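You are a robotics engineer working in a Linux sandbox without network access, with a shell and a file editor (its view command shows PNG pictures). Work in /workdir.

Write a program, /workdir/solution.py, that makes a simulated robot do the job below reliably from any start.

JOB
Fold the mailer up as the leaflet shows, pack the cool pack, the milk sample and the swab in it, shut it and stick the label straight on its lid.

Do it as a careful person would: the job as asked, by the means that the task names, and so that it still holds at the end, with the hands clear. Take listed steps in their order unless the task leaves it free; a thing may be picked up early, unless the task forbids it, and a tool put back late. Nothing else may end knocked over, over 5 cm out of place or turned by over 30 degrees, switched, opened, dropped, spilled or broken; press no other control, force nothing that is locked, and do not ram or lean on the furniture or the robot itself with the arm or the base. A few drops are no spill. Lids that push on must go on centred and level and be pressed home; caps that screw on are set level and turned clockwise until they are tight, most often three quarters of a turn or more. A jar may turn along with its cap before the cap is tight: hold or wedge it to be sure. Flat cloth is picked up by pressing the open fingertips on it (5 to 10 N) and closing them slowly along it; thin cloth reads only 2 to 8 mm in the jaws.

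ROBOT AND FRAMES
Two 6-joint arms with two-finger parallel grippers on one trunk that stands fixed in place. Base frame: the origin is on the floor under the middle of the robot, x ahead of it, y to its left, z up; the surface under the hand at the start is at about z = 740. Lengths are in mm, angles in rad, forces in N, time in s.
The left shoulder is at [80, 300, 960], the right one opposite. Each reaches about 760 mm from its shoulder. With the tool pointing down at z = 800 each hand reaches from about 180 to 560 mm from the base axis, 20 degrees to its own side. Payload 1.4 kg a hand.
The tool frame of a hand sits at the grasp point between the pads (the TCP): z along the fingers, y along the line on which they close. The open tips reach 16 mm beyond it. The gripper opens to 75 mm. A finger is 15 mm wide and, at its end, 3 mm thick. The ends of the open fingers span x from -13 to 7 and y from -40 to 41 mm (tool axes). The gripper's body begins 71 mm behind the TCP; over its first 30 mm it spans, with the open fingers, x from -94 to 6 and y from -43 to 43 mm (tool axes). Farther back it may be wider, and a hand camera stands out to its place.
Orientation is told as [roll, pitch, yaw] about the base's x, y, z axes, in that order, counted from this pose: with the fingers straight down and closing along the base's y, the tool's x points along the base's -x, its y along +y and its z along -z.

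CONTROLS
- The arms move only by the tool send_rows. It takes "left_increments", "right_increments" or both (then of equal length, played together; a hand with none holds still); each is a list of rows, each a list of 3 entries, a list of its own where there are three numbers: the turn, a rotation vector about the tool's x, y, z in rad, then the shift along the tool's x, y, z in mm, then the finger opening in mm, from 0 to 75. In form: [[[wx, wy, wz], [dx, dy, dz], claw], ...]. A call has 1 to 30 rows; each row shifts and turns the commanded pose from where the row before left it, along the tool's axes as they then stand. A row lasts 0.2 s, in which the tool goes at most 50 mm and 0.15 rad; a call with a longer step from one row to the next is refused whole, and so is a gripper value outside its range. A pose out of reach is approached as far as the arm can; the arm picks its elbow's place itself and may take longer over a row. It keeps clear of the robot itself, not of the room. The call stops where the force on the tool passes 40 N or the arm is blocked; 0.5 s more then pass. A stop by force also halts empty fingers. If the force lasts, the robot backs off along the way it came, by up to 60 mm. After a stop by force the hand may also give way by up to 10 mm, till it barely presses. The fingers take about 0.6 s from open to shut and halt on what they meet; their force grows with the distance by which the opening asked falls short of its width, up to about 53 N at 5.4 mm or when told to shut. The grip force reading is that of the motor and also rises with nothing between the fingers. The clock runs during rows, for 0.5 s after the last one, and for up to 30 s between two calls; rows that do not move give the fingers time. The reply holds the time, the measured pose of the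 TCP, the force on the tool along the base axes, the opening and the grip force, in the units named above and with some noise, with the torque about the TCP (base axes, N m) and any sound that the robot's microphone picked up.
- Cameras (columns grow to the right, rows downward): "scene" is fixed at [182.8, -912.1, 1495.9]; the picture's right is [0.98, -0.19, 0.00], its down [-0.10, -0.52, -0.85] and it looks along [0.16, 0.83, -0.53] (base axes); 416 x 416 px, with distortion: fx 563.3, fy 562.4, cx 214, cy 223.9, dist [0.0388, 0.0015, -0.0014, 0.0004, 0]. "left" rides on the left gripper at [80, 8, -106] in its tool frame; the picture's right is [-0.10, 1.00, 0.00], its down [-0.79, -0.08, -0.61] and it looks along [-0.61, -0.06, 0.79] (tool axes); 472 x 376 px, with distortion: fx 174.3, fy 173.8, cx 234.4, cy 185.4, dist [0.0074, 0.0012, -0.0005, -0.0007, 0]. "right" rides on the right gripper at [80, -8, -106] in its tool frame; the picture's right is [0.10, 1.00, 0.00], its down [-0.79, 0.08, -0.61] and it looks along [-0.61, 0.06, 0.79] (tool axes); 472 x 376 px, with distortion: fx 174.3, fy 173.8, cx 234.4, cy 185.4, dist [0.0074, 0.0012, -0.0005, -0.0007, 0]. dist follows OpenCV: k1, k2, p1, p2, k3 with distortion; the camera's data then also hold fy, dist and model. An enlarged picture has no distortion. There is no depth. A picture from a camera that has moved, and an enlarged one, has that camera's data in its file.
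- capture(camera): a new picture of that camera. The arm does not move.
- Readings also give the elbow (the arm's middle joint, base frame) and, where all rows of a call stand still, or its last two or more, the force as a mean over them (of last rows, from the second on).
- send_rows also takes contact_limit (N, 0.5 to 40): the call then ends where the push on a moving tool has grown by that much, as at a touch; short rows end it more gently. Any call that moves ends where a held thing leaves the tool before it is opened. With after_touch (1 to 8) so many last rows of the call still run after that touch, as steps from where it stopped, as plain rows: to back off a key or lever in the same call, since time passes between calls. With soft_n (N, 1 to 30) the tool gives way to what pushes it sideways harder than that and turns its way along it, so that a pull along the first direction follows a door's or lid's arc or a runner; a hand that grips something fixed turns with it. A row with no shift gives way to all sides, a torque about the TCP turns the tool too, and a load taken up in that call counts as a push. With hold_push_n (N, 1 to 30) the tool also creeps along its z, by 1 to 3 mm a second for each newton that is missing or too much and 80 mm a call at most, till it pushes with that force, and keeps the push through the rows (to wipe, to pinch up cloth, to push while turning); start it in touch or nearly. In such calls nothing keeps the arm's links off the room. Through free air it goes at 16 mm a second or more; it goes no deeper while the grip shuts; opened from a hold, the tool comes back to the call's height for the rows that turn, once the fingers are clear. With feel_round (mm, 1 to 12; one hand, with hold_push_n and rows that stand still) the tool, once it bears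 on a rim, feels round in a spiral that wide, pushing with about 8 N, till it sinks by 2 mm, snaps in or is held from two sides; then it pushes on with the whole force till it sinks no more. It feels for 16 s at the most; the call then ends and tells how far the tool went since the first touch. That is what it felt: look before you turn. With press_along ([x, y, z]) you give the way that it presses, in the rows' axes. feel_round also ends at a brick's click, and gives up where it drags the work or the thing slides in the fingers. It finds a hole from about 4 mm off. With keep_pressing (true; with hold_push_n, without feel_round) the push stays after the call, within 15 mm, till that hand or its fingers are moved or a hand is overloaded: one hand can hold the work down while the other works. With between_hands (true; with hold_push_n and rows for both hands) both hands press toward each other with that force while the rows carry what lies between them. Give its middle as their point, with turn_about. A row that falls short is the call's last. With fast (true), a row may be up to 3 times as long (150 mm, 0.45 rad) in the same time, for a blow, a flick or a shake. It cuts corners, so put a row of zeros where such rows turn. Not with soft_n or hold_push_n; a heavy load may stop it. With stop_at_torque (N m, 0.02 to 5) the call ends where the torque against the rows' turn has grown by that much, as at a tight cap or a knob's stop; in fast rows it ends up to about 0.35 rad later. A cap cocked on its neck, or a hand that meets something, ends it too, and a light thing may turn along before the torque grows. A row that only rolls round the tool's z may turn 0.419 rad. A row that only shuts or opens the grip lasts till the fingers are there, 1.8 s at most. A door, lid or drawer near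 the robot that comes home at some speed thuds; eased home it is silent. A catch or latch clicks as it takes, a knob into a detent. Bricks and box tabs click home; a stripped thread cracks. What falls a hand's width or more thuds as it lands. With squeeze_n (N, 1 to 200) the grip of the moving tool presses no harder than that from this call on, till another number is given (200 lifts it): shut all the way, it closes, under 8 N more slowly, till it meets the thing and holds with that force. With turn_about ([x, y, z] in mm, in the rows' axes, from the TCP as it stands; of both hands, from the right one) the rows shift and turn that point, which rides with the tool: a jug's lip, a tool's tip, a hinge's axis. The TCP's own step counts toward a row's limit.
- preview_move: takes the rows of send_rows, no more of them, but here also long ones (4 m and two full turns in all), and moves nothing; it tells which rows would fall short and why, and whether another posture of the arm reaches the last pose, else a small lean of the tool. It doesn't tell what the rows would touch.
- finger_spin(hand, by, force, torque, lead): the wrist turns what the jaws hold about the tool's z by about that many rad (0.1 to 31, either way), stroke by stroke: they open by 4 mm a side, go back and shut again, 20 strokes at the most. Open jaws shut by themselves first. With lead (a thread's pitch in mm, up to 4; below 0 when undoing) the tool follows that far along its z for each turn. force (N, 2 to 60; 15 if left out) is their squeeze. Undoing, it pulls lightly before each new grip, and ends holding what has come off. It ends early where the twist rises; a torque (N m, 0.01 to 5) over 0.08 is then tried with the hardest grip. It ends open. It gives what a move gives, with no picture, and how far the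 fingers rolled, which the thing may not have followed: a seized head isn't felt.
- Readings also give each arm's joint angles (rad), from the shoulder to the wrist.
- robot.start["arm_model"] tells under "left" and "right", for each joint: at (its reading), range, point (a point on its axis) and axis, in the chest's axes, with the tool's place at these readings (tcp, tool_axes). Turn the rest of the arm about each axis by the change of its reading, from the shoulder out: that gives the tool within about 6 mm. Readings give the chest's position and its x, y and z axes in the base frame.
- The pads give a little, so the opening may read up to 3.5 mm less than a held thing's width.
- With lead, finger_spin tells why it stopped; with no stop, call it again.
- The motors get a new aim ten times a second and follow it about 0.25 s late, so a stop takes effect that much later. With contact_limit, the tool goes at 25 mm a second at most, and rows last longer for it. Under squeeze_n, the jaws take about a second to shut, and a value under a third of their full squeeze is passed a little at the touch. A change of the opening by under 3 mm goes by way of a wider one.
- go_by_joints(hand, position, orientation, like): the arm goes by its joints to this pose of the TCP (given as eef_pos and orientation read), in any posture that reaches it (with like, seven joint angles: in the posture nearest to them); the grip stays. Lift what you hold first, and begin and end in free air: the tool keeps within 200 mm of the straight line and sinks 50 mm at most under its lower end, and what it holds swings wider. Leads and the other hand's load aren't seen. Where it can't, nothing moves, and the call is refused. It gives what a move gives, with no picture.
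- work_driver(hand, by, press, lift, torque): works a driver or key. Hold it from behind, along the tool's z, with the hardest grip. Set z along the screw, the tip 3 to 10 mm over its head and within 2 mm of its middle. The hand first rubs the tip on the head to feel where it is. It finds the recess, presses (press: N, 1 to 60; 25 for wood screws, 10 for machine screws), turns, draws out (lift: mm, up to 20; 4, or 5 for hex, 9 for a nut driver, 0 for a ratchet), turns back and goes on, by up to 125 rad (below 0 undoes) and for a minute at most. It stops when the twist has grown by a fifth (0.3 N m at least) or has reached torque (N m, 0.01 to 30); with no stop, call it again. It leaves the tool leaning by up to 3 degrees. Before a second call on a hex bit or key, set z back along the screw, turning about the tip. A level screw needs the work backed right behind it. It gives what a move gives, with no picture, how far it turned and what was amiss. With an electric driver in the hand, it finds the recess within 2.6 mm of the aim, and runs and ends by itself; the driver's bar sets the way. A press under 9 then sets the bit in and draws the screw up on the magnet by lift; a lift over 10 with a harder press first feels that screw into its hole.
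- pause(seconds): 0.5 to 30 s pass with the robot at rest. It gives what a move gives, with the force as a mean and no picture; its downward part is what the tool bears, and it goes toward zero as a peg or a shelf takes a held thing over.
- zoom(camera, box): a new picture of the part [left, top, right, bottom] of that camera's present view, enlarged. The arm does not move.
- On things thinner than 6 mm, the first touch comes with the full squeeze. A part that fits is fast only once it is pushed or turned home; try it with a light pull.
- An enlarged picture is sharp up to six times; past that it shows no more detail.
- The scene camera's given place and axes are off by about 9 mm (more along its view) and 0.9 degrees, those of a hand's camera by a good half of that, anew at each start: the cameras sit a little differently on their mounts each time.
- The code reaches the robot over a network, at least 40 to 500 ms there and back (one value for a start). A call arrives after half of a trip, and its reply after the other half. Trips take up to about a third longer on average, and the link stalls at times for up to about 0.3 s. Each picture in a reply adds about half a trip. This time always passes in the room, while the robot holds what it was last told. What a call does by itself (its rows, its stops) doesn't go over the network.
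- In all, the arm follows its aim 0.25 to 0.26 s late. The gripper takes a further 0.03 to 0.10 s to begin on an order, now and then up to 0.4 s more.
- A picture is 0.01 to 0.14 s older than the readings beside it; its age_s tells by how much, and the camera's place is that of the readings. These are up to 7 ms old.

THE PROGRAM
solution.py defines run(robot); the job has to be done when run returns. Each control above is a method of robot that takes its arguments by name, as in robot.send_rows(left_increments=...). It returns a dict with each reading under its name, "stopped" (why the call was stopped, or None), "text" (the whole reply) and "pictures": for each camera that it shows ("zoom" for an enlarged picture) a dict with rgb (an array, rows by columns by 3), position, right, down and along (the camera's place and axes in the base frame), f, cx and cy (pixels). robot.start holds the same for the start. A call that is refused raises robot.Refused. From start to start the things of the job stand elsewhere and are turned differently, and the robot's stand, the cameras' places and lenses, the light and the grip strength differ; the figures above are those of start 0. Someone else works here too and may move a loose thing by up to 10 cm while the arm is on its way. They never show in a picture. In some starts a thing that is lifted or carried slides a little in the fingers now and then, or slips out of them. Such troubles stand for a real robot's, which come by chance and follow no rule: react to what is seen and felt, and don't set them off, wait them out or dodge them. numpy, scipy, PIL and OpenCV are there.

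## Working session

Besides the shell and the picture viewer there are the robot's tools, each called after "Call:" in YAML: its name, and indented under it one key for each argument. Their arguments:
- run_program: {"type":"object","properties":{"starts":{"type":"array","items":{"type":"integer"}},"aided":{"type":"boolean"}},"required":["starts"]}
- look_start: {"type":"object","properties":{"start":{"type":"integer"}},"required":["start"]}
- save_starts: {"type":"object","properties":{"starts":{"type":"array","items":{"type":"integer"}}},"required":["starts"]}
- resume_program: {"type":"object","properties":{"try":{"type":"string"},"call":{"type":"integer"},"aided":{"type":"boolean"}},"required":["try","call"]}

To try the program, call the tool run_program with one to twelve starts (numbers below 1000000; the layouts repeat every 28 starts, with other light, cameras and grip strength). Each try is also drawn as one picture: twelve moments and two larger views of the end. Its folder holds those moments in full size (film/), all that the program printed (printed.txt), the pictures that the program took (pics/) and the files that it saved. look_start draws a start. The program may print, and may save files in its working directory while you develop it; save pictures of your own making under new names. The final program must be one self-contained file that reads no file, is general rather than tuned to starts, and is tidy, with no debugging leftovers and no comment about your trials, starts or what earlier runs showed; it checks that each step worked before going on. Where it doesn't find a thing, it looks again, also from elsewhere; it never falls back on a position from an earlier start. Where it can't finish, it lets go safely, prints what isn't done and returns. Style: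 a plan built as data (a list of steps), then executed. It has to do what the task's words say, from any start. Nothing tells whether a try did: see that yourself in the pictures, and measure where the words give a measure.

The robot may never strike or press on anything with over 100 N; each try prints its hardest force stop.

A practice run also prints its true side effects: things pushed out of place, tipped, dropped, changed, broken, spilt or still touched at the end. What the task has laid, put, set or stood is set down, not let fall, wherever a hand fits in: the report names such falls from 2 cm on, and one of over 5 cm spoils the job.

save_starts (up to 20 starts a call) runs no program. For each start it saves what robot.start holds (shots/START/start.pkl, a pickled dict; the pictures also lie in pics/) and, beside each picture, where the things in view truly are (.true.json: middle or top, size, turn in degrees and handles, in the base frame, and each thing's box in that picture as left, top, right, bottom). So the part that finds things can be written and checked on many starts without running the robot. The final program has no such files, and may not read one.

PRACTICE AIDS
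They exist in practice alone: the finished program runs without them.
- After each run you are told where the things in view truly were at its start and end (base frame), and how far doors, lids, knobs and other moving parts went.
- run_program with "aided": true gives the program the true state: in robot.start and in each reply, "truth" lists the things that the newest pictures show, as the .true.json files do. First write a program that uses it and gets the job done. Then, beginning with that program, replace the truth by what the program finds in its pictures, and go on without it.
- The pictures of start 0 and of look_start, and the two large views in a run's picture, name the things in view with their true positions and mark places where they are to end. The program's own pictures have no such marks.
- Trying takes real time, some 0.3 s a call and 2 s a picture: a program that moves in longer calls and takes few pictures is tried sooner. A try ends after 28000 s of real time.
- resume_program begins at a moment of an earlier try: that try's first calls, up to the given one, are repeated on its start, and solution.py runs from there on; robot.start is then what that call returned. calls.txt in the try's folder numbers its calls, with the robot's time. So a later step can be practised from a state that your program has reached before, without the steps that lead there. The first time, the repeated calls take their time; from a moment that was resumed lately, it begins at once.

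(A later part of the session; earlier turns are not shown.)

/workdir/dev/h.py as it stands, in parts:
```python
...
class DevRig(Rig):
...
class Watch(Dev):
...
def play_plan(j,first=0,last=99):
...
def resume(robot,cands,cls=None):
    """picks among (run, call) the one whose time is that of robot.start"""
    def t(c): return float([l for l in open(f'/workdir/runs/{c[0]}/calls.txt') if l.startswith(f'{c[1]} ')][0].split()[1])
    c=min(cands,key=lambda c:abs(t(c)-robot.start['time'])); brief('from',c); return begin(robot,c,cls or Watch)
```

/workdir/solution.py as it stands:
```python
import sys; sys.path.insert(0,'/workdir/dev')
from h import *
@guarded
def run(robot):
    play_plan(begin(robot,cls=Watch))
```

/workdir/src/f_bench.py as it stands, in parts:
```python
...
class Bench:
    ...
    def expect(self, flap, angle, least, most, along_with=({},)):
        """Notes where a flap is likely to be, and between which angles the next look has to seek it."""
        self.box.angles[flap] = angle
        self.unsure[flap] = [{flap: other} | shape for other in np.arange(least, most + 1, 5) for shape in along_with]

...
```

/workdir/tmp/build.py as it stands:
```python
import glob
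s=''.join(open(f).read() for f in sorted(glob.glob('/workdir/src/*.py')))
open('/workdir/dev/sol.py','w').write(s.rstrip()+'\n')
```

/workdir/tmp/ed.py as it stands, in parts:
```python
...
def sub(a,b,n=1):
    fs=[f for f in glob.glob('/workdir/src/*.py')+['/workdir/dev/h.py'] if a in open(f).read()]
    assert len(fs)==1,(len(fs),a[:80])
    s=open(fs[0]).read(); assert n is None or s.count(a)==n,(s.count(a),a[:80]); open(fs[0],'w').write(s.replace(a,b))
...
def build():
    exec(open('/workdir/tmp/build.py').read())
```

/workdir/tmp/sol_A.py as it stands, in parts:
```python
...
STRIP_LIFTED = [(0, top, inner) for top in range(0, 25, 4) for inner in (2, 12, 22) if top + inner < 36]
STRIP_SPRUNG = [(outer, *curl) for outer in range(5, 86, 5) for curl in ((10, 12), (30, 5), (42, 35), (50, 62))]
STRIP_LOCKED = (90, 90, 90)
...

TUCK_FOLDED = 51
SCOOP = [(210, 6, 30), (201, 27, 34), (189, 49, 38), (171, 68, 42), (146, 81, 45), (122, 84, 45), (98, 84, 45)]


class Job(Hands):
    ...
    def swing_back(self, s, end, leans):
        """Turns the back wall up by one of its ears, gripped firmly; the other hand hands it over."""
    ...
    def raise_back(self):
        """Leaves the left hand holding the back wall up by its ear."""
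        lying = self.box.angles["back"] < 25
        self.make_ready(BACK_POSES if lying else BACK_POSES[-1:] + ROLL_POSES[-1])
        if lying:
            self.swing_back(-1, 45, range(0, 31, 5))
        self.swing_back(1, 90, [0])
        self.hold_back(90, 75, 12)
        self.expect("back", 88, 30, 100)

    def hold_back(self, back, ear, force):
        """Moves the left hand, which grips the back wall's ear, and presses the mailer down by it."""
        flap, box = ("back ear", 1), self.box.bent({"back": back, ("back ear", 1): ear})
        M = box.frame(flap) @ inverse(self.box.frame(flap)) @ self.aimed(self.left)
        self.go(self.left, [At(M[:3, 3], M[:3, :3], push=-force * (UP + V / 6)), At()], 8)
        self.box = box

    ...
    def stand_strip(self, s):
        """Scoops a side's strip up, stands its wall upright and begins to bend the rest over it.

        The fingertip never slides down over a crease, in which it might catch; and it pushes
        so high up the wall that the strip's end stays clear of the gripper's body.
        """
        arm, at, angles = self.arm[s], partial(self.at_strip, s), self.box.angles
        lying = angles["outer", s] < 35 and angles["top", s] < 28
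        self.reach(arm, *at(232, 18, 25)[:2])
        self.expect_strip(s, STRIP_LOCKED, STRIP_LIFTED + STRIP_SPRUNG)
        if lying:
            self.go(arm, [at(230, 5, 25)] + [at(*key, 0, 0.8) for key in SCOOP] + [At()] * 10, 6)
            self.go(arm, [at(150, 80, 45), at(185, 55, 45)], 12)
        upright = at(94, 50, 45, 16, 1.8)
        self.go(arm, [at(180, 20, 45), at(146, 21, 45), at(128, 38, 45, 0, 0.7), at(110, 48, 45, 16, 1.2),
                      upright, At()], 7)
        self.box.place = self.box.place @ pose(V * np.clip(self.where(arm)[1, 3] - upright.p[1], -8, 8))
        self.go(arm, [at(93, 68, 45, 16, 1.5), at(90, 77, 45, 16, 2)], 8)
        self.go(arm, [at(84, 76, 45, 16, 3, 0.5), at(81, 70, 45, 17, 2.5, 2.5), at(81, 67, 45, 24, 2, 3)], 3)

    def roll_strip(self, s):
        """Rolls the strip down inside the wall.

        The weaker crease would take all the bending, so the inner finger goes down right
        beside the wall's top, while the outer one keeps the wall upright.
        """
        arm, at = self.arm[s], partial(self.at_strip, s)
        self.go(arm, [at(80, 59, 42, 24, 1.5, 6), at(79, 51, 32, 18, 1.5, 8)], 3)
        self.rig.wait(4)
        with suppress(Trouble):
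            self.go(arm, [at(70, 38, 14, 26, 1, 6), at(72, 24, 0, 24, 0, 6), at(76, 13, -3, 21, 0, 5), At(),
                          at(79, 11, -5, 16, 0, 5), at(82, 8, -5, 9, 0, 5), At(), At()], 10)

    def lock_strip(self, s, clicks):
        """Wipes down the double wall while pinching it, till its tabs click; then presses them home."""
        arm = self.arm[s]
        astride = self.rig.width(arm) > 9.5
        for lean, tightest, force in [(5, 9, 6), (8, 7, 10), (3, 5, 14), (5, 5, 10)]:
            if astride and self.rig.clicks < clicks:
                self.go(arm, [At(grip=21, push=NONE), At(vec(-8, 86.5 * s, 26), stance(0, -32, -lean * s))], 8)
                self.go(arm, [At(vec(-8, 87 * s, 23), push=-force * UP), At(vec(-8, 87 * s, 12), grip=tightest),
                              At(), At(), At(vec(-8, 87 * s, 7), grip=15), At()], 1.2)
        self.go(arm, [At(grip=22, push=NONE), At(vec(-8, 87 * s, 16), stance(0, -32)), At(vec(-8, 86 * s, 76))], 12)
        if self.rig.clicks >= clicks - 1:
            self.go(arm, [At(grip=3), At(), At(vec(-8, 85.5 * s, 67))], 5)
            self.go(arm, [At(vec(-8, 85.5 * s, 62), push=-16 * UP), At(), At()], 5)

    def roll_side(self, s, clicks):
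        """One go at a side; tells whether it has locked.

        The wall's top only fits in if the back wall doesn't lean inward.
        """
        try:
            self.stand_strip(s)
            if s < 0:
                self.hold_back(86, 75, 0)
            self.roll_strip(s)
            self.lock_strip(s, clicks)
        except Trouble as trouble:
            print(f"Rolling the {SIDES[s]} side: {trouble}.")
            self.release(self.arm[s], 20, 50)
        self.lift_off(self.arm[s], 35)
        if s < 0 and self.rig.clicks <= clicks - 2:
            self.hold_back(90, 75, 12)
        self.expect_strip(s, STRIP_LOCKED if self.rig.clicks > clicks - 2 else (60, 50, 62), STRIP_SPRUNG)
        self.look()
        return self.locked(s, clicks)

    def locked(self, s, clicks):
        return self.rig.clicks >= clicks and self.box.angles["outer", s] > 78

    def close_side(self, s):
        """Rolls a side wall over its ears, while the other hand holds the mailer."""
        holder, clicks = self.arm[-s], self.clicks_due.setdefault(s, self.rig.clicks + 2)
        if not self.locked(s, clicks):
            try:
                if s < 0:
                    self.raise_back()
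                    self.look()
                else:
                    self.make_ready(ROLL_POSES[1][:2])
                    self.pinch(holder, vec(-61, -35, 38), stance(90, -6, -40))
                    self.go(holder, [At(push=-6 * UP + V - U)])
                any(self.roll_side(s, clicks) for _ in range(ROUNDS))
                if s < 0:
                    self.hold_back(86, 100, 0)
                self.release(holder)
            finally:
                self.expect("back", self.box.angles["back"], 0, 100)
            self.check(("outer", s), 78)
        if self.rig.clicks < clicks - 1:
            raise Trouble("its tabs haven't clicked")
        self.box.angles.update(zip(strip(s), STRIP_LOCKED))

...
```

```bash
cd /workdir; cat dev/roll.py; cat dev/h.py | cut -c1-200; cat tmp/ed.py
```

```text
import sys; sys.path.insert(0,'/workdir/dev')
from h import *
@guarded
def run(robot):
    j=resume(robot,[('094_start148',349),('094_start145',457)]); j.rig.chop=2; j.rig.only=['stand_strip']
    sol.TRIES=1
    play_plan(j,13,15)
"""development harness: logs against the truth"""
import sys,os,pickle,re,traceback,inspect,time,glob,copy
sys.path.insert(0,'/workdir/dev')
from sol import *
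import sol
np.set_printoptions(precision=1,suppress=True,linewidth=200)
TN={'mailer front wall':'front','mailer back wall':'back','mailer lid':'lid','mailer tuck flap':'tuck'}
for n,s in(('left',1),('right',-1)):
    for a,b in(('front ear','front ear'),('back ear','back ear'),('lid wing','wing'),('outer wall','outer'),('wall top','top'),('inner wall','inner')): TN[f'mailer {n} {a}']=(b,s)
def short(k): return k if isinstance(k,str) else 'lr'[k[1]<0]+''.join(w[0] for w in k[0].split())
LOG=None
def log(*a):
    global LOG
    if LOG is None: LOG=open('log.txt','w')
    print(re.sub(r'\[ ','[',re.sub(' +',' ',' '.join(map(str,a)))).replace('. ',' ').replace('.]',']'),file=LOG,flush=True)
def true_place(tr):
    A=[];B=[]
    for t in tr:
        k=TN.get(t['name'])
        if k and PANELS[k].parent=='floor': A.append(PANELS[k].hinge[:2]); B.append(t['pivot'][:2])
    if len(A)<2:
        m=[t for t in tr if t['name']=='mailer']
        return on_table(*m[0]['centre'][:2],m[0]['yaw']+90) if m else None
    A=np.array(A);B=np.array(B,float); a=A-A.mean(0); b=B-B.mean(0); th=np.arctan2((a[:,0]*b[:,1]-a[:,1]*b[:,0]).sum(),(a*b).sum())
    return on_table(*(B.mean(0)-rot([0,0,th])[:2,:2]@A.mean(0)),np.degrees(th))
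def xyy(D): return '(%.1f,%.1f,%.1f)'%(D[0,3],D[1,3],heading(D))
class DevRig(Rig):
    n=0; job=None; ang={}; things={}; P=None; shown={}; gauge=np.eye(4); chop=0; only=(); last=None; verbose=1
    def absorb(s,r):
        if r.get('truth'):
            tr=r['truth']; s.ang={**s.ang,**{TN[t['name']]:t['now'] for t in tr if t['name'] in TN}}
            s.things={**s.things,**{t['name']:t for t in tr if t['name'] not in TN}}
            P=true_place(tr)
            if P is not None: s.P=P
    def call(s,name,**k):
        s.n+=1
        try: r=Rig.call(s,name,**k)
        except Trouble as e: s.n-=0; log('   REFUSED',e); raise
        s.absorb(r)
        if name=='preview_move':
            if 'fall short' in r['text']: log('   pv',r['text'][:200].replace('\n',' '))
        else:
            ex=[l for l in r['text'].split('\n') if not l.startswith(('left_','right_','time','chest','stops so far','left joints','right joints'))]
            if ex and 'time' in r and name in('send_rows','pause','go_by_joints'): log('   !!',str(ex)[:200])
        return r
    def picture(s,*a):
        s.last=Rig.picture(s,*a); return s.last
    def true_box(s): return Mailer(s.gauge@s.P,s.ang)
    def true_thing(s,n):
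        t=s.things[n]; return s.gauge@pose((*t['centre'][:2],t['centre'][2]-(ITEMS[n].height/2 if n in ITEMS else 0)),about(UP,t['yaw']+90*(n=='label')))
    def state(s):
        new={k:v for k,v in s.ang.items() if abs(v-s.shown.get(k,0))>1.5}
        o=' '.join(f'{short(k)}={v:.0f}' for k,v in new.items()); s.shown={**s.shown,**new}
        if s.P is not None and s.job.box:
            D=inverse(s.job.box.place)@s.gauge@s.P
            if norm(D[:2,3])>2 or abs(heading(D))>1.2: o='M(%.0f,%.0f,%.0f) '%(D[0,3],D[1,3],heading(D))+o
        m=s.things.get('mailer')
        if m and m['tilt']: o=f"t{m['tilt']} "+o
        return o
    def move(s,paths,*a,**k):
        n=max(map(len,paths.values())); fs=[]; f=sys._getframe(1)
        while f and len(fs)<7: fs.append(f.f_code.co_name); f=f.f_back
        if s.chop and n>s.chop and 'travel' not in fs[:2] and (not s.only or set(s.only)&set(fs)) and (a[1:2] or [0])[0]!=10:
            for i in range(0,n,s.chop): s.move({h:p[i:i+s.chop] or [At()] for h,p in paths.items()},*a,**k)
            return
        tag=[f for f in fs if f not in('go','both','move','play')][0]
        try: Rig.move(s,paths,*a,**k)
        finally:
            j=s.job
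            if j.box and j.label is not None and s.verbose:
                old=s.shown; st=s.state()
                if tag not in('travel','lift_off') or old!=s.shown: log(s.n,tag,*[f"{a.name[0]}{j.where(a)[:3,3].round()}e{(j.where(a)-j.aimed(a))[:3,3].round()}"+(f"d{norm((a.sent-s.read(a))[:3,3]):.
sol.Rig=DevRig
class Dev(Job):
    kept=[]
    def view(s,arm,*a,**k):
        v=Job.view(s,arm,*a,**k); v.raw=(s.rig.n,arm.name,{k:x for k,x in s.rig.last.items()},v.place.copy(),v.tint,v.slack,np.packbits(v.hidden)); return v
    def dump(s,tag,views,**more):
        r=s.rig; pickle.dump(dict(views=[v.raw for v in views if hasattr(v,'raw')],ang=r.ang,P=r.P,gauge=r.gauge,things=r.things,**more),open(f'{tag}{r.n:04d}.pkl','wb'))
    def save(s,tag=''):
        r=s.rig.robot; rd=s.rig.reading; s.rig.robot=None; s.rig.reading=None
        pickle.dump(s,open(f'state{s.rig.n}.pkl','wb')); s.rig.robot=r; s.rig.reading=rd; log('=====',s.rig.n,tag,'t=%.0f cpu=%.0f'%(rd['time'],time.process_time()))
BRIEF=None
def brief(*a):
    global BRIEF
    if BRIEF is None: BRIEF=open('brief.txt','w')
    print(*a,file=BRIEF,flush=True); log('##',*a)
class Watch(Dev):
    """the real job, compared with the truth; cheat mends what the eyes get wrong"""
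    cheat=0
    def calibrate_arms(s):
        Dev.calibrate_arms(s); r=s.rig
        if r.P is not None: r.gauge=s.box.place@inverse(r.P); brief('gauge',xyy(inverse(r.P)@s.box.place))
    def survey_table(s):
        Dev.survey_table(s); s.views=[]; brief('edge',s.edge,'leaflet',xyy(s.leaflet),*[n[:4]+xyy(inverse(s.rig.true_thing(n))@P) for n,P in s.items.items() if n in s.rig.things])
    def scan(s,*a):
        v=Dev.scan(s,*a); s.dump('scan',v); return v
    def inspect(s,arm,n,place):
        P=Dev.inspect(s,arm,n,place); r=s.rig
        if n in r.things:
            T=r.true_thing(n); brief(' ',r.n,'inspect',n,xyy(inverse(T)@P),'moved %.0f'%norm((P-place)[:2,3]))
            if s.cheat and norm((T-P)[:2,3])>12: brief('  FIX'); return T
        return P
    def track(s,views,far):
        prior=copy.deepcopy(s.box); s.dump('look',views,prior=prior,unsure=s.unsure,far=far); t=time.time(); ok=Dev.track(s,views,far); r=s.rig
        if r.P is None: return ok
        T=r.true_box(); D=inverse(T.place)@s.box.place; bad={k:s.box.angles[k]-T.angles[k] for k in NAMES if abs(s.box.angles[k]-T.angles[k])>(8 if k[0] in('top','inner') else 4)}
        bad_=(not ok or norm(D[:2,3])>4 or abs(heading(D))>2.5 or any(abs(bad.get(k,0))>10 for k in s.unsure))
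        brief(' ',r.n,'look','' if ok else 'UNSURE',xyy(D),'drift%.0f'%norm((T.place-prior.place)[:2,3]),' '.join(f'{short(k)}={T.angles[k]:.0f}' for k in s.unsure),'| err',' '.join(f'{short(k)}{v:+.0
        if bad_ and s.cheat: s.box=T; return True
        return ok
    def final_views(s):
        with suppress(Trouble): s.let_go(); s.dump('final',s.box_views(),box=s.box)
    def slide(s,route): brief(' ',s.rig.n,'slide to',xyy(route[-1])); Dev.slide(s,route)
    def carry(s,n,g):
        Dev.carry(s,n,g)
        if n in s.rig.things: brief(' ',s.rig.n,'carried',n,xyy(s.items[n]),'err',xyy(inverse(s.items[n])@s.rig.true_thing(n)),'tilt',s.rig.things[n]['tilt'])
def play_plan(j,first=0,last=99):
    sol.print=lambda *a:brief('  TROUBLE',j.rig.n,blame()[:230])
    for i,st in list(enumerate(PLAN))[first:last]:
        if i>1: j.save(f'before {i}')
        brief(i,st.words,'@',j.rig.n)
        if not j.perform(st._replace(action=getattr(type(j),st.action.__name__))): brief('GAVE UP'); break
    j.save('end')
    if last>50: j.final_views()
    j.stand_back(); r=j.rig
    if r.P is not None:
        T=r.true_box(); brief('END cpu%.0f'%time.process_time(),' '.join(f'{short(k)}={v:.0f}' for k,v in T.angles.items()),*[n[:4]+xyy(inverse(T.place)@r.true_thing(n)) for n in [*ITEMS,'label'] if n
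def unraw(raw):
    n,name,p,place,white,slack,hid=raw; v=View(p,place.copy(),white-white[1],slack); v.hidden=np.unpackbits(hid)[:v.red.size].reshape(v.red.shape); v.rgb=p['rgb']; v.name=name; return v
def begin(robot,state=None,cls=Dev):
    if state:
        j=pickle.load(open(glob.glob(f'/workdir/runs/{state[0]}*/state{state[1]}.pkl')[0],'rb')); j.rig.robot=robot; j.rig.reading=robot.start; j.__class__=cls; j.__dict__.setdefault('clicks_due',{});
    j=cls(robot); j.rig.job=j; j.rig.absorb(robot.start); return j
def blame(): return ''.join(traceback.format_exc().splitlines(True)[-1:]).strip()+' @ '+' < '.join(f'{f.name}:{f.lineno}' for f in traceback.extract_tb(sys.exc_info()[2])[::-1])
def guarded(f):
    def run(robot):
        try: f(robot)
        except Exception: brief('CRASH',blame())
    return run
def resume(robot,cands,cls=None):
    """picks among (run, call) the one whose time is that of robot.start"""
    def t(c): return float([l for l in open(f'/workdir/runs/{c[0]}/calls.txt') if l.startswith(f'{c[1]} ')][0].split()[1])
    c=min(cands,key=lambda c:abs(t(c)-robot.start['time'])); brief('from',c); return begin(robot,c,cls or Watch)
import sys,glob
def sub(a,b,n=1):
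    fs=[f for f in glob.glob('/workdir/src/*.py')+['/workdir/dev/h.py'] if a in open(f).read()]
    assert len(fs)==1,(len(fs),a[:80])
    s=open(fs[0]).read(); assert n is None or s.count(a)==n,(s.count(a),a[:80]); open(fs[0],'w').write(s.replace(a,b))
def method(name,new):
    """replace a def (by exact 'def name(' ) with new text"""
    import re
    fs=[f for f in glob.glob('/workdir/src/*.py') if re.search(r'^ {0,4}def '+name+r'\(',open(f).read(),re.M)]
    assert len(fs)==1,(fs,name)
    L=open(fs[0]).read().split('\n'); i=[k for k,l in enumerate(L) if re.match(r' {0,4}def '+name+r'\(',l)]; assert len(i)==1,i; i=i[0]
    ind=len(L[i])-len(L[i].lstrip()); j=i+1
    while j<len(L) and (not L[j].strip() or len(L[j])-len(L[j].lstrip())>ind): j+=1
    while not L[j-1].strip(): j-=1
    new=new.strip('\n')
    L[i:j+(0 if new else 1)]=new.split('\n') if new else []; open(fs[0],'w').write('\n'.join(L))
def build():
    exec(open('/workdir/tmp/build.py').read())
```

```bash
cd /workdir; cat > dev/roll.py <<'EOF'
import sys; sys.path.insert(0,'/workdir/dev')
from h import *
_state=DevRig.state
DevRig.state=lambda s:'B%.1f '%s.ang['back']+_state(s)
@guarded
def run(robot):
    j=resume(robot,[('102_start180',442),('102_start169',503)]); j.rig.chop=0; j.rig.only=['stand_strip']
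    sol.TRIES=1; sol.ROUNDS=1
    play_plan(j,13,14)
EOF
grep "^13 " runs/102_start169/brief.txt; cp dev/roll.py solution.py
```

```text
13 raise the back wall and roll the right side over its ears @ 517
```

Call:
resume_program:
  try: "102_start180"
  call: 442
  aided: true

```text
start 180: the program ran to its end; ended at 921 s after 63 calls; force stops 0; side effects: none; picture: runs/103_start180/film.png
truly, at the start (base frame, mm): mailer middle [355.0, 21.0, 741.0], turned -73.0 degrees; cool pack middle [363.0, 416.0, 750.0], turned -104.0 degrees; mailer inside top [359.0, 22.0, 743.0], turned -73.0 degrees; milk sample middle [533.0, 256.0, 757.0], turned 48.0 degrees; swab middle [436.0, 261.0, 748.0], turned 73.0 degrees; label middle [440.0, -296.0, 815.0], turned -96.0 degrees; mailer left inner wall middle [299.0, 201.0, 741.0], turned to 0.0 degrees (shut 90.0, open 0.0); black lead middle [338.0, -480.0, 743.0]; mailer left wall top middle [309.0, 170.0, 741.0], turned to 0.0 degrees (shut 90.0, open 0.0); mailer left outer wall middle [319.0, 137.0, 741.0], turned to -0.0 degrees (shut 90.0, open 0.0); mailer left back ear middle [405.0, 156.0, 741.0], turned to 0.0 degrees (shut 90.0, open 0.0); black plug middle [457.0, -446.0, 746.0], turned -90.0 degrees; mailer left lid wing middle [495.0, 171.0, 741.0], turned to 0.0 degrees (shut 90.0, open 0.0); mailer left front ear middle [237.0, 104.0, 741.0], turned to -0.0 degrees (shut 90.0, open 0.0); label feeder middle [478.0, -300.0, 777.0], turned -96.0 degrees; red lead middle [338.0, -590.0, 743.0]
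truly, at the end (base frame, mm): mailer middle [365.0, 90.0, 741.0], turned -92.0 degrees; cool pack middle [363.0, 416.0, 750.0], turned -104.0 degrees; mailer inside top [369.0, 90.0, 743.0], turned -92.0 degrees; milk sample middle [539.0, 305.0, 757.0], turned 49.0 degrees; swab middle [501.0, 379.0, 748.0], turned 0.0 degrees; label middle [440.0, -296.0, 815.0], turned -96.0 degrees; mailer left lid wing middle [440.0, 189.0, 860.0], turned to 0.3 degrees (shut 90.0, open 0.0); mailer left inner wall middle [372.0, 277.0, 752.0], turned to 18.5 degrees (shut 90.0, open 0.0); mailer left front ear middle [335.0, 180.0, 771.0], turned to 86.0 degrees (shut 90.0, open 0.0); mailer left wall top middle [370.0, 245.0, 742.0], turned to -0.1 degrees (shut 90.0, open 0.0); mailer left back ear middle [404.0, 177.0, 773.0], turned to 87.9 degrees (shut 90.0, open 0.0); label feeder middle [478.0, -300.0, 777.0], turned -96.0 degrees; mailer tuck flap middle [445.0, 87.0, 943.0], turned to -0.0 degrees (shut 90.0, open 0.0); mailer left outer wall middle [369.0, 211.0, 742.0], turned to 0.4 degrees (shut 90.0, open 0.0); mailer lid middle [436.0, 87.0, 859.0], turned to -0.0 degrees (shut 90.0, open 0.0); mailer front wall middle [305.0, 92.0, 772.0], turned to 89.3 degrees (shut 90.0, open 0.0)
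truly, parts that move: mailer left inner wall turns from 90 (shut) to 0 (open) degrees: 0 at the start, -0.8 to 43.9 on the way, 18.5 at the end; mailer left wall top turns from 90 (shut) to 0 (open) degrees: 0 at the start, -1.7 to 14.9 on the way, -0.1 at the end; mailer left outer wall turns from 90 (shut) to 0 (open) degrees: -0 at the start, -0 to 1.4 on the way, 0.4 at the end; mailer left back ear turns from 90 (shut) to 0 (open) degrees: 0 at the start, 0 to 148.9 on the way, 87.9 at the end; mailer left lid wing turns from 90 (shut) to 0 (open) degrees: 0 at the start, 0 to 0.4 on the way, 0.3 at the end; mailer left front ear turns from 90 (shut) to 0 (open) degrees: -0 at the start, -48.4 to 147.2 on the way, 86 at the end; mailer right inner wall turns from 90 (shut) to 0 (open) degrees: 0 at the start, -0.1 to 98.4 on the way, 90.2 at the end; mailer right wall top turns from 90 (shut) to 0 (open) degrees: 0 at the start, -0.1 to 98.6 on the way, 89.1 at the end
```

```bash
cd /workdir; grep -v " pv \|travel" runs/103_start180/log.txt | cut -c1-170
```

```text
## from ('102_start180', 442)
===== 442 before 13 t=803 cpu=1
## 13 raise the back wall and roll the right side over its ears @ 442
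## 442 slide to (370.0,15.0,0.0)
445 press l[3 110 2]e[3 4 -0] | B0.0 
448 press r[2 -106 2]e[2 0 0] | B0.0 
449 slide l[54 81 3]e[2 0 1] r[-34 -112 3]e[-3 2 1] | B0.0 M(0,-11,-18) 
## 457 look (1.6,-0.2,-0.1) drift10 | err rt+13 ri-11 
460 pinch r[95 -85 39]e[-1 3 2]g2.5 | B-0.0 M(-1,2,0) 
461 swing_back r[57 -86 52]e[-2 2 -0]g2.5 | B45.1 M(-2,2,-0) back=45
464 pinch l[60 89 53]e[1 1 0]g2.1 | B45.1 M(-2,2,-1) lbe=90
465 shift_held l[76 157 53]e[1 -1 0]g2.1 r[65 -18 52]e[-1 -2 -0]g2.5 | B44.8 M(10,70,-2) 
466 release r[28 -85 91]e[-1 2 2]g24.2 | B44.8 M(-2,-5,1) 
467 swing_back l[25 88 38]e[2 0 1]g2.1 | B90.1 t1 M(5,-4,2) lbe=88 back=90
468 hold_back l[23 96 36]e[-1 -1 -2]d35g2.1 | B90.1 t1 M(5,-3,2) lbe=73
## 471 look (-0.9,2.1,0.3) drift6 back=91 | err front-6 rt+13 ri-11 
475 stand_strip r[-7 -96 91]e[1 4 4] | B90.6 M(-2,-0,-2) ri=26 rt=10 ro=79
476 stand_strip r[-7 -182 58]e[1 3 3] | B90.7 t1 M(-2,-0,-2) ri=18 rt=4 ro=40
477 stand_strip r[-10 -99 47]e[-2 2 1]g15.6 | B90.7 t1 M(-3,1,-3) lbe=75 ro=90
478 stand_strip r[-9 -94 76]e[-1 3 2]g15.6 | B90.7 t1 M(-5,0,-4) lbe=77
479 stand_strip r[-10 -87 65]e[-2 4 4]d12g24.2 | B90.7 M(-7,3,-5) ri=32 rt=29
480 hold_back l[28 98 39]e[3 2 0]g2.1 | B90.7 M(-6,4,-5) ri=30 rt=27
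 !! ['stopped in row 5 (right hand): the held thing left the tool; the commanded pose is now the measured one']
482 roll_strip r[-9 -84 50]e[-1 4 1]d29g18.9 | B90.7 M(-6,5,-5) ri=36 rt=98 rfe=89
 !! ['heard: click, click']
484 roll_strip r[-6 -84 11]e[2 3 -0]g9.9 | B90.7 M(-3,5,-3) ri=98 rt=82
485 lock_strip r[-10 -89 70]e[-2 -3 -6]g22.0 | B90.7 M(-5,3,-4) ri=96
486 lock_strip r[-10 -88 66]e[-2 -3 -1]g1.9 | B90.7 M(-5,3,-4) 
487 lock_strip r[-13 -91 59]e[-5 -6 -3]d26g2.2 | B90.7 M(-5,3,-4) ri=90 rt=89
## 492 look (1.5,0.7,0.0) drift6 ro=90 rt=89 ri=90 | err lid+5 
493 hold_back l[24 76 39]e[-0 -1 1]g2.1 | B88.7 M(-2,-4,-1) lbe=103
494 release l[0 70 79]e[0 -1 -0]g24.1 | B84.1 M(-2,-5,-1) lbe=88 back=84
## 501 look (0.1,1.2,-0.1) drift5 back=84 | err lbe+11 
===== 501 end t=916 cpu=7
## END cpu7 floor=0 front=89 back=84 lid=-0 tuck=-0 lfe=86 lbe=88 lw=0 lo=0 lt=-0 li=18 rfe=90 rbe=90 rw=0 ro=90 rt=89 ri=90 cool(-12.2,325.5,-102.2) milk(167.1,220.0,50.
```

```bash
cd /workdir; cat > tmp/e.py <<'EOF'
from ed import *
sub("""                self.hold_back(86, 75, 0)
            self.roll_strip""","""                self.hold_back(78, 75, 0)
            self.roll_strip""")
build()
EOF
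cd tmp && python e.py
```

```text
(no output)
```

Call:
resume_program:
  try: "102_start180"
  call: 442
  aided: true

```text
start 180: the program ran to its end; ended at 951 s after 73 calls; force stops 0; side effects: none; picture: runs/104_start180/film.png
truly, at the start (base frame, mm): mailer middle [355.0, 21.0, 741.0], turned -73.0 degrees; cool pack middle [363.0, 416.0, 750.0], turned -104.0 degrees; mailer inside top [359.0, 22.0, 743.0], turned -73.0 degrees; milk sample middle [533.0, 256.0, 757.0], turned 48.0 degrees; swab middle [436.0, 261.0, 748.0], turned 73.0 degrees; label middle [440.0, -296.0, 815.0], turned -96.0 degrees; mailer left inner wall middle [299.0, 201.0, 741.0], turned to 0.0 degrees (shut 90.0, open 0.0); black lead middle [338.0, -480.0, 743.0]; mailer left wall top middle [309.0, 170.0, 741.0], turned to 0.0 degrees (shut 90.0, open 0.0); mailer left outer wall middle [319.0, 137.0, 741.0], turned to -0.0 degrees (shut 90.0, open 0.0); mailer left back ear middle [405.0, 156.0, 741.0], turned to 0.0 degrees (shut 90.0, open 0.0); black plug middle [457.0, -446.0, 746.0], turned -90.0 degrees; mailer left lid wing middle [495.0, 171.0, 741.0], turned to 0.0 degrees (shut 90.0, open 0.0); mailer left front ear middle [237.0, 104.0, 741.0], turned to -0.0 degrees (shut 90.0, open 0.0); label feeder middle [478.0, -300.0, 777.0], turned -96.0 degrees; red lead middle [338.0, -590.0, 743.0]
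truly, at the end (base frame, mm): mailer middle [392.0, 85.0, 782.0], turned -85.0 degrees; cool pack middle [363.0, 416.0, 750.0], turned -104.0 degrees; mailer inside top [396.0, 86.0, 781.0], turned -85.0 degrees; milk sample middle [539.0, 305.0, 757.0], turned 49.0 degrees; swab middle [501.0, 379.0, 748.0], turned 0.0 degrees; label middle [440.0, -296.0, 815.0], turned -96.0 degrees; mailer left inner wall middle [383.0, 272.0, 791.0], turned to 18.5 degrees (shut 90.0, open 0.0); mailer left front ear middle [380.0, 174.0, 832.0], turned to 85.9 degrees (shut 90.0, open 0.0); mailer left wall top middle [379.0, 240.0, 783.0], turned to -0.1 degrees (shut 90.0, open 0.0); mailer left outer wall middle [381.0, 206.0, 783.0], turned to 0.6 degrees (shut 90.0, open 0.0); label feeder middle [478.0, -300.0, 777.0], turned -96.0 degrees; mailer front wall middle [367.0, 83.0, 848.0], turned to 82.2 degrees (shut 90.0, open 0.0); mailer left back ear middle [456.0, 180.0, 768.0], turned to 87.7 degrees (shut 90.0, open 0.0); black lead middle [338.0, -480.0, 743.0]; black plug middle [457.0, -446.0, 746.0], turned -90.0 degrees; mailer right wall top middle [438.0, -41.0, 819.0], turned to 38.4 degrees (shut 90.0, open 0.0)
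truly, parts that move: mailer left inner wall turns from 90 (shut) to 0 (open) degrees: 0 at the start, 0 to 18.6 on the way, 18.5 at the end; mailer left wall top turns from 90 (shut) to 0 (open) degrees: 0 at the start, -0.1 to 0 on the way, -0.1 at the end; mailer left outer wall turns from 90 (shut) to 0 (open) degrees: -0 at the start, -0 to 2.8 on the way, 0.6 at the end; mailer left back ear turns from 90 (shut) to 0 (open) degrees: 0 at the start, 0 to 96.1 on the way, 87.7 at the end; mailer left lid wing turns from 90 (shut) to 0 (open) degrees: 0 at the start, -2.1 to 0.3 on the way, -1.5 at the end; mailer left front ear turns from 90 (shut) to 0 (open) degrees: -0 at the start, -0 to 86.1 on the way, 85.9 at the end; mailer right inner wall turns from 90 (shut) to 0 (open) degrees: 16.3 at the start, 16.2 to 119.9 on the way, 67.7 at the end; mailer right wall top turns from 90 (shut) to 0 (open) degrees: 2.7 at the start, 2.7 to 72.9 on the way, 38.4 at the end
```

```bash
cd /workdir; grep -v " pv \|travel" $(ls -d runs/* | tail -1)/log.txt | cut -c1-170 | tail -n +10
```

```text
461 swing_back r[57 -86 53]e[-2 2 1]g1.9 | B45.1 M(-2,1,0) back=45
464 pinch l[60 89 54]e[2 2 2]g2.0 | B45.1 M(-2,1,0) lbe=90
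465 shift_held l[78 154 54]e[1 -3 2]g2.0 r[65 -21 54]e[-1 -4 1]g1.9 | B45.0 M(11,65,-2) lbe=88 rbe=93
466 release r[28 -86 91]e[-0 2 2]g24.2 | B44.9 M(-2,-9,2) rbe=90
467 swing_back l[28 87 40]e[5 -1 3]g2.0 | B91.0 t1 M(10,-8,4) lbe=85 back=91
468 hold_back l[25 95 37]e[2 -2 0]d38g2.0 | B91.0 t1 M(10,-8,4) lbe=71
## 471 look (0.2,2.8,0.4) drift14 back=91 | err rt+11 ri-12 
475 stand_strip r[-7 -95 90]e[1 5 4] | B91.3 t1 M(-3,-1,-2) ri=25 rt=9 ro=81
476 stand_strip r[-7 -183 58]e[1 3 3] | B91.5 t2 M(-3,-1,-2) ri=18 rt=4 ro=41
477 stand_strip r[-10 -100 46]e[-2 1 -1]g15.6 | B91.5 t2 M(-4,-1,-2) lbe=73 ro=89
478 stand_strip r[-9 -95 74]e[-1 2 0]g15.6 | B91.5 t2 M(-6,0,-4) rw=-2
479 stand_strip r[-8 -91 63]e[0 -0 2]g23.7 | B91.5 M(-4,6,-4) lbe=75 ri=24 rt=18 rbe=94 ro=91 rw=-5
480 hold_back l[36 104 47]e[7 4 2]g2.0 | B91.5 M(-3,9,-4) rt=12 rbe=91 rfe=96
481 roll_strip r[-6 -77 58]e[2 11 10]d39g18.7 | B91.5 M(-2,15,-4) lbe=76 rt=72 rbe=99 rfe=109
483 roll_strip r[-4 -79 20]e[4 7 9]d20g10.7 | B91.5 M(-2,9,-3) lbe=75 ri=116 rt=62 rbe=90 rfe=90
484 lock_strip r[-8 -82 26]e[-0 4 -0]g21.4 | B91.5 t3 M(-4,0,-2) ri=114 rt=54
485 lock_strip r[-13 -85 6]e[-5 2 -1]g14.4 | B91.5 t1 M(-2,3,-2) lbe=72 ri=119 rt=58
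486 lock_strip r[-11 -86 26]e[-3 1 -0]g20.9 | B91.5 t3 M(-3,-3,-1) ri=113
487 lock_strip r[-14 -82 5]e[-6 5 -2]d15g15.3 | B91.5 M(1,7,-2) ri=119
488 lock_strip r[-12 -84 26]e[-4 2 -0]g20.9 | B91.5 t3 ri=111 rt=56
489 lock_strip r[-21 -91 3]e[-13 -4 -4]d17g14.8 | B91.5 lbe=70 lw=-2 ri=120 rt=60
490 lock_strip r[-10 -86 27]e[-2 1 1]g19.2 | B91.5 t2 M(4,-3,2) ri=113 rt=56
491 lock_strip r[-18 -87 4]e[-10 0 -3]d12g14.8 | B91.5 M(4,4,1) ri=120 rt=59
492 lock_strip r[-11 -85 76]e[-3 1 0]g21.9 | B91.5 t3 lbe=73 ri=72 rt=41 ro=84
493 lift_off r[-8 -83 110]e[-0 3 -1]g21.9 | B91.5 t2 ro=52
494 hold_back l[22 99 37]e[1 -1 -1]d36g2.0 | B91.5 t2 rw=-1
## 497 look (-1.8,4.3,-0.0) drift1 ro=52 rt=41 ri=72 | err ri-25 BAD
498 hold_back l[29 80 42]e[4 -0 2]g2.0 | B89.0 M(2,-5,-0) lbe=96 back=89 front=85
499 release l[2 78 82]e[3 0 1]g24.1 | B89.0 t26 M(8,-5,-0) lbe=88 ri=68 rt=38 ro=51
## 505 look UNSURE (-20.9,5.5,-0.6) drift22 back=89 | err front+6 lbe+12 ri-22 BAD
## 511 look UNSURE (-20.9,5.5,-0.6) drift22 back=89 | err front+6 lbe+12 ri-22 BAD
## TROUBLE 511 sol.Trouble: the mailer isn't as it should be @ look:1346 < check:1771 < close_side:1995 < perform:2183
## GAVE UP
===== 511 end t=944 cpu=9
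## END cpu9 floor=0 front=82 back=89 lid=-2 tuck=-0 lfe=86 lbe=88 lw=-2 lo=1 lt=-0 li=18 rfe=89 rbe=89 rw=-1 ro=51 rt=38 ri=68 cool(29.9,326.1,-116.7) milk(177.4,179.2,36
```

```bash
cd /workdir; cat > tmp/e.py <<'EOF'
from ed import *
sub("""                self.hold_back(78, 75, 0)
            self.roll_strip""","""                self.hold_back(BACK_HELD - 2, 75, 0)
            self.roll_strip""")
sub("""        self.swing_back(1, 90, [0])
        self.hold_back(90, 75, 12)
        self.expect("back", 88, 30, 100)""","""        self.swing_back(1, BACK_HELD, [0])
        self.hold_back(BACK_HELD, 75, 12)
        self.expect("back", BACK_HELD, 30, 100)""")
sub("""            self.hold_back(90, 75, 12)
        self.expect_strip""","""            self.hold_back(BACK_HELD, 75, 12)
        self.expect_strip""")
sub("self.hold_back(86, 100, 0)","self.hold_back(BACK_HELD, 100, 0)")
sub("TUCK_FOLDED = 51\n","TUCK_FOLDED = 51\nBACK_HELD = 84   # any steeper, and the side strips may catch on the lid\n")
sub('''        """One go at a side; tells whether it has locked.

        The wall's top only fits in if the back wall doesn't lean inward.
        """''','''        """One go at a side; tells whether it has locked."""''')
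sub("for curl in ((10, 12), (30, 5), (42, 35), (50, 62))]","for curl in STRIP_CURLS]")
sub("STRIP_SPRUNG = [","STRIP_CURLS = [(10, 12), (30, 5), (42, 35), (50, 62), (35, 72)]\nSTRIP_SPRUNG = [")
sub("""        new={k:v for k,v in s.ang.items() if abs""","""        new={k:v for k,v in s.ang.items() if  abs""")
build()
EOF
cd tmp && python e.py; cd ..; cat > dev/roll.py <<'EOF'
import sys; sys.path.insert(0,'/workdir/dev')
from h import *
_state=DevRig.state; _absorb=DevRig.absorb
def absorb(s,r):
    _absorb(s,r); s.fresh=any(t['name']=='mailer back wall' for t in r.get('truth') or [])
DevRig.absorb=absorb
DevRig.state=lambda s:('B%.1f '%s.ang['back'] if getattr(s,'fresh',0) else '')+_state(s)
@guarded
def run(robot):
    j=resume(robot,[('102_start180',442),('102_start169',517)]); j.rig.chop=0; j.rig.only=['stand_strip']
    sol.TRIES=1; sol.ROUNDS=1
    play_plan(j,13,15)
EOF
cp dev/roll.py solution.py; grep -n "BACK_POSES\|ROLL_POSES" -A3 src/g_hands.py src/i_plan.py src/f_bench.py | head -40
```

```text
src/i_plan.py:17:BACK_POSES = poses((-1, (93, -88, 70), stance(0, -3), 36), (-1, (85, -88, 60), stance(0, -25), 0),
src/i_plan.py-18-                   (1, (85, 88, 90), stance(0, 3), 36))
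src/i_plan.py:19:ROLL_POSES = {s: poses((s, (-8, 85 * s, 20), stance(0, -32), 34),
src/i_plan.py-20-                       (s, (-8, 87 * s, 60), about(U, -45 * s) @ stance(0, -32), 18),
src/i_plan.py-21-                       (s, (-8, 230 * s, 10), about(U, -25 * s) @ stance(0, -5), 0)) for s in SIDES}
src/i_plan.py-22-LID_POSES = poses((-1, (87, LID_LINE, 45), stance(0, 22, -58), 0), (1, (93, LID_LINE, 225), astride(-5), 48),
--
src/i_plan.py:25:BOX_POSES = poses((1, (23, 94, 37), stance(-10, -42, 9), 0)) + ROLL_POSES[-1] + ROLL_POSES[1] + LID_POSES
src/i_plan.py-26-
src/i_plan.py-27-PLAN = [
src/i_plan.py-28-    Step("measure the arms against the blank", Job.calibrate_arms),
```

Call:
resume_program:
  try: "102_start180"
  call: 442
  aided: true

```text
start 180: the program ran to its end; ended at 1012 s after 99 calls; force stops 0; side effects: none; picture: runs/105_start180/film.png
truly, at the start (base frame, mm): mailer middle [355.0, 21.0, 741.0], turned -73.0 degrees; cool pack middle [363.0, 416.0, 750.0], turned -104.0 degrees; mailer inside top [359.0, 22.0, 743.0], turned -73.0 degrees; milk sample middle [533.0, 256.0, 757.0], turned 48.0 degrees; swab middle [436.0, 261.0, 748.0], turned 73.0 degrees; label middle [440.0, -296.0, 815.0], turned -96.0 degrees; mailer left inner wall middle [299.0, 201.0, 741.0], turned to 0.0 degrees (shut 90.0, open 0.0); black lead middle [338.0, -480.0, 743.0]; mailer left wall top middle [309.0, 170.0, 741.0], turned to 0.0 degrees (shut 90.0, open 0.0); mailer left outer wall middle [319.0, 137.0, 741.0], turned to -0.0 degrees (shut 90.0, open 0.0); mailer left back ear middle [405.0, 156.0, 741.0], turned to 0.0 degrees (shut 90.0, open 0.0); black plug middle [457.0, -446.0, 746.0], turned -90.0 degrees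; mailer left lid wing middle [495.0, 171.0, 741.0], turned to 0.0 degrees (shut 90.0, open 0.0); mailer left front ear middle [237.0, 104.0, 741.0], turned to -0.0 degrees (shut 90.0, open 0.0); label feeder middle [478.0, -300.0, 777.0], turned -96.0 degrees; red lead middle [338.0, -590.0, 743.0]
truly, at the end (base frame, mm): mailer middle [380.0, 81.0, 741.0], turned -90.0 degrees; cool pack middle [363.0, 416.0, 750.0], turned -104.0 degrees; mailer inside top [384.0, 81.0, 743.0], turned -90.0 degrees; milk sample middle [539.0, 305.0, 757.0], turned 49.0 degrees; swab middle [501.0, 379.0, 748.0], turned 0.0 degrees; label middle [440.0, -296.0, 815.0], turned -96.0 degrees; mailer left lid wing middle [452.0, 183.0, 860.0], turned to -0.5 degrees (shut 90.0, open 0.0); mailer left wall top middle [380.0, 169.0, 803.0], turned to 86.3 degrees (shut 90.0, open 0.0); mailer left front ear middle [345.0, 168.0, 773.0], turned to 89.5 degrees (shut 90.0, open 0.0); mailer left outer wall middle [380.0, 172.0, 772.0], turned to 89.5 degrees (shut 90.0, open 0.0); label feeder middle [478.0, -300.0, 777.0], turned -96.0 degrees; mailer left inner wall middle [380.0, 165.0, 773.0], turned to 93.0 degrees (shut 90.0, open 0.0); mailer left back ear middle [416.0, 169.0, 773.0], turned to 89.5 degrees (shut 90.0, open 0.0); mailer tuck flap middle [462.0, 81.0, 943.0], turned to -0.0 degrees (shut 90.0, open 0.0); mailer lid middle [452.0, 81.0, 859.0], turned to -0.6 degrees (shut 90.0, open 0.0); black lead middle [338.0, -480.0, 743.0]
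truly, parts that move: mailer left inner wall turns from 90 (shut) to 0 (open) degrees: 0 at the start, 0 to 100.9 on the way, 93 at the end; mailer left wall top turns from 90 (shut) to 0 (open) degrees: 0 at the start, -0.1 to 90.3 on the way, 86.3 at the end; mailer left outer wall turns from 90 (shut) to 0 (open) degrees: -0 at the start, -0 to 90.8 on the way, 89.5 at the end; mailer left back ear turns from 90 (shut) to 0 (open) degrees: 0 at the start, 0 to 96.5 on the way, 89.5 at the end; mailer left lid wing turns from 90 (shut) to 0 (open) degrees: 0 at the start, -0.6 to 0.3 on the way, -0.5 at the end; mailer left front ear turns from 90 (shut) to 0 (open) degrees: -0 at the start, -0 to 97 on the way, 89.5 at the end; mailer right inner wall turns from 90 (shut) to 0 (open) degrees: 16.3 at the start, 16.2 to 107.6 on the way, 98.9 at the end; mailer right wall top turns from 90 (shut) to 0 (open) degrees: 2.7 at the start, 2.7 to 86.6 on the way, 80.3 at the end
```

```bash
cd /workdir; grep -v " pv \|travel" $(ls -d runs/* | tail -1)/log.txt | cut -c1-170 | tail -n +10
```

```text
461 swing_back r[57 -86 54]e[-1 2 1]g1.9 | B45.5 M(-1,2,1) back=46
464 pinch l[61 89 55]e[2 2 2]g2.0 | B45.5 M(-1,2,0) lbe=90
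465 shift_held l[78 153 55]e[1 -4 2]g2.0 r[65 -22 54]e[0 -4 1]g1.9 | B45.2 M(12,63,-2) lbe=88 rbe=93
466 release r[28 -85 91]e[-0 2 2]g24.2 | B44.9 M(-0,-10,2) rbe=90
467 swing_back l[30 86 44]e[4 -2 3]g2.0 | B84.9 M(9,-9,4) lbe=85 back=85
468 hold_back l[29 94 42]e[1 -3 1]d33g2.0 | t1 M(9,-10,4) lbe=70
## 471 look (1.7,2.8,0.4) drift13 back=85 | err lbe+4 rt+11 ri-12 
475 stand_strip r[-7 -96 90]e[1 4 4] | t1 M(-3,-3,-1) ri=25 rt=9 ro=82
476 stand_strip r[-8 -183 57]e[0 3 2] | B85.3 t1 M(-3,-3,-1) ri=18 rt=4 ro=42
477 stand_strip r[-9 -100 47]e[-1 1 0]g15.9 | t2 M(-4,-1,-3) lo=2 lbe=73 ro=90
478 stand_strip r[-8 -95 75]e[-0 2 1]g15.9 | t2 M(-8,0,-5) lbe=75
479 stand_strip r[-10 -89 63]e[-2 2 3]g23.6 | M(-7,6,-6) ri=26 rt=24 rbe=98 rfe=102
480 hold_back l[32 102 45]e[5 2 2]g2.0 | M(-7,8,-6) rt=19 rbe=95
481 roll_strip r[-7 -79 55]e[1 9 7]d35g18.7 | M(-7,9,-5) ri=30 rt=86 rfe=98
483 roll_strip r[-6 -80 19]e[2 6 8]d19g9.8 | M(-4,8,-4) ri=108 rt=72 rbe=90 rfe=90
484 lock_strip r[-9 -85 27]e[-1 2 1]g21.0 | M(-5,7,-5) ri=103 rt=76
485 lock_strip r[-13 -84 5]e[-5 3 -2]g15.0 | M(-3,5,-3) ri=101 rt=78
486 lock_strip r[-9 -85 26]e[-1 2 0]g20.9 | M(-2,5,-3) 
487 lock_strip r[-18 -87 5]e[-10 0 -2]g14.6 | M(0,5,-2) lbe=72 ri=102
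488 lock_strip r[-9 -84 26]e[-1 3 0]g21.0 | M(0,5,-2) 
 !! ['heard: click, click']
489 lock_strip r[-25 -92 3]e[-17 -5 -4]d14g14.4 | lbe=70 ri=101
490 lock_strip r[-9 -83 77]e[-1 3 1]g22.1 | 
491 lock_strip r[-8 -83 70]e[-0 2 3]g2.4 | 
492 lock_strip r[-11 -85 63]e[-3 0 1]d33g2.4 | rt=80
493 lift_off r[-7 -84 98]e[1 2 1]g2.5 | ri=99
## 496 look (0.2,0.4,0.4) drift2 ro=90 rt=80 ri=99 | err front+4 lbe+5 ri-8 
497 hold_back l[28 82 44]e[5 0 3]g2.0 | B86.2 M(-1,-2,-1) lbe=96
498 release l[1 80 82]e[1 1 -1]g23.7 | B83.3 M(-1,-2,-1) lbe=88 back=83
## 504 look (1.3,1.7,0.2) drift2 back=83 | err lbe+12 
===== 504 before 14 t=935 cpu=7
## 14 roll the left side over its ears @ 504
507 pinch r[-60 -33 41]e[1 2 3]g2.6 | B83.3 M(3,-4,-2) front=86
508 close_side r[-62 -33 40]e[-1 2 2]d19g2.6 | B83.3 M(3,-4,-2) 
512 stand_strip l[-5 99 89]e[3 -1 3] | M(3,-3,-2) li=30 lt=7 lo=76
513 stand_strip l[-5 186 57]e[3 1 1] | M(3,-3,-2) li=20 lt=1 lo=38
514 stand_strip l[-8 102 47]e[0 0 1]g15.7 | M(3,-3,-2) lo=88 lfe=89
515 stand_strip l[-6 97 74]e[2 -0 0]g15.8 | M(3,-4,-2) 
516 stand_strip l[-6 88 66]e[2 -3 5]d12g24.3 | M(2,-4,-2) li=38 lt=21 lo=91 lbe=94 lfe=97
 !! ['stopped in row 5 (left hand): the held thing left the tool; the commanded pose is now the measured one']
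 !! ['stopped in row 1 (left hand): the held thing left the tool; the commanded pose is now the measured one']
519 roll_strip l[-5 84 52]e[3 -4 4]d26g17.9 | M(4,-6,-2) li=49 lt=88 lbe=90 lfe=90
 !! ['heard: click, click']
521 roll_strip l[-13 85 10]e[-5 -1 -1]g9.8 | M(4,-5,-2) li=101 lt=80
522 lock_strip l[-9 86 74]e[-1 0 -2]g21.5 | M(4,-4,-2) 
523 lock_strip l[-10 86 67]e[-2 0 0]g3.0 | M(4,-4,-2) 
524 lock_strip l[-14 88 60]e[-6 2 -2]d28g3.0 | M(4,-4,-2) li=94 lt=86
## 529 look (0.5,2.6,-0.1) drift7 lo=90 lt=86 li=93 | err lfe-7 lbe+10 ro-4 rt+10 ri-8 
530 release r[-66 -62 77]e[1 0 -2]g24.3 | B84.0 M(-6,-4,-2) 
## 537 look (1.3,-0.8,0.2) drift7 back=84 | err lfe-8 lbe+10 ro-4 rt+13 
===== 537 end t=1007 cpu=9
## END cpu9 floor=0 front=85 back=84 lid=-1 tuck=-0 lfe=90 lbe=90 lw=-0 lo=90 lt=86 li=93 rfe=90 rbe=90 rw=0 ro=90 rt=80 ri=99 cool(-17.0,335.0,-104.0) milk(159.0,224.0,4
```

```bash
cd /workdir; cat > tmp/e.py <<'EOF'
from ed import *
sub("[at(84, 76, 45, 16, 3, 0.5), at(81, 70, 45, 17, 2.5, 2.5), at(81, 67, 45, 24, 2, 3)]","[at(84, 76, 45, 16, 2.5, 0.5), at(81, 70, 45, 17, 1.7, 2.5), at(81, 67, 45, 24, 1.1, 3)]")
sub("[at(80, 59, 42, 24, 1.5, 6), at(79, 51, 32, 18, 1.5, 8)]","[at(80, 59, 42, 24, 0.6, 6), at(79, 51, 32, 18, 0.4, 8)]")
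sub("at(70, 38, 14, 26, 1, 6)","at(70, 38, 14, 26, 0.4, 6)")
sub("At(vec(-8, 85.5 * s, 67))], 5)","At(vec(-8, 84 * s, 67))], 5)")
sub("At(vec(-8, 85.5 * s, 62), push=-16 * UP)","At(vec(-8, 83.5 * s, 62), push=-19 * UP)")
build()
EOF
cd tmp && python e.py
```

```text
(no output)
```

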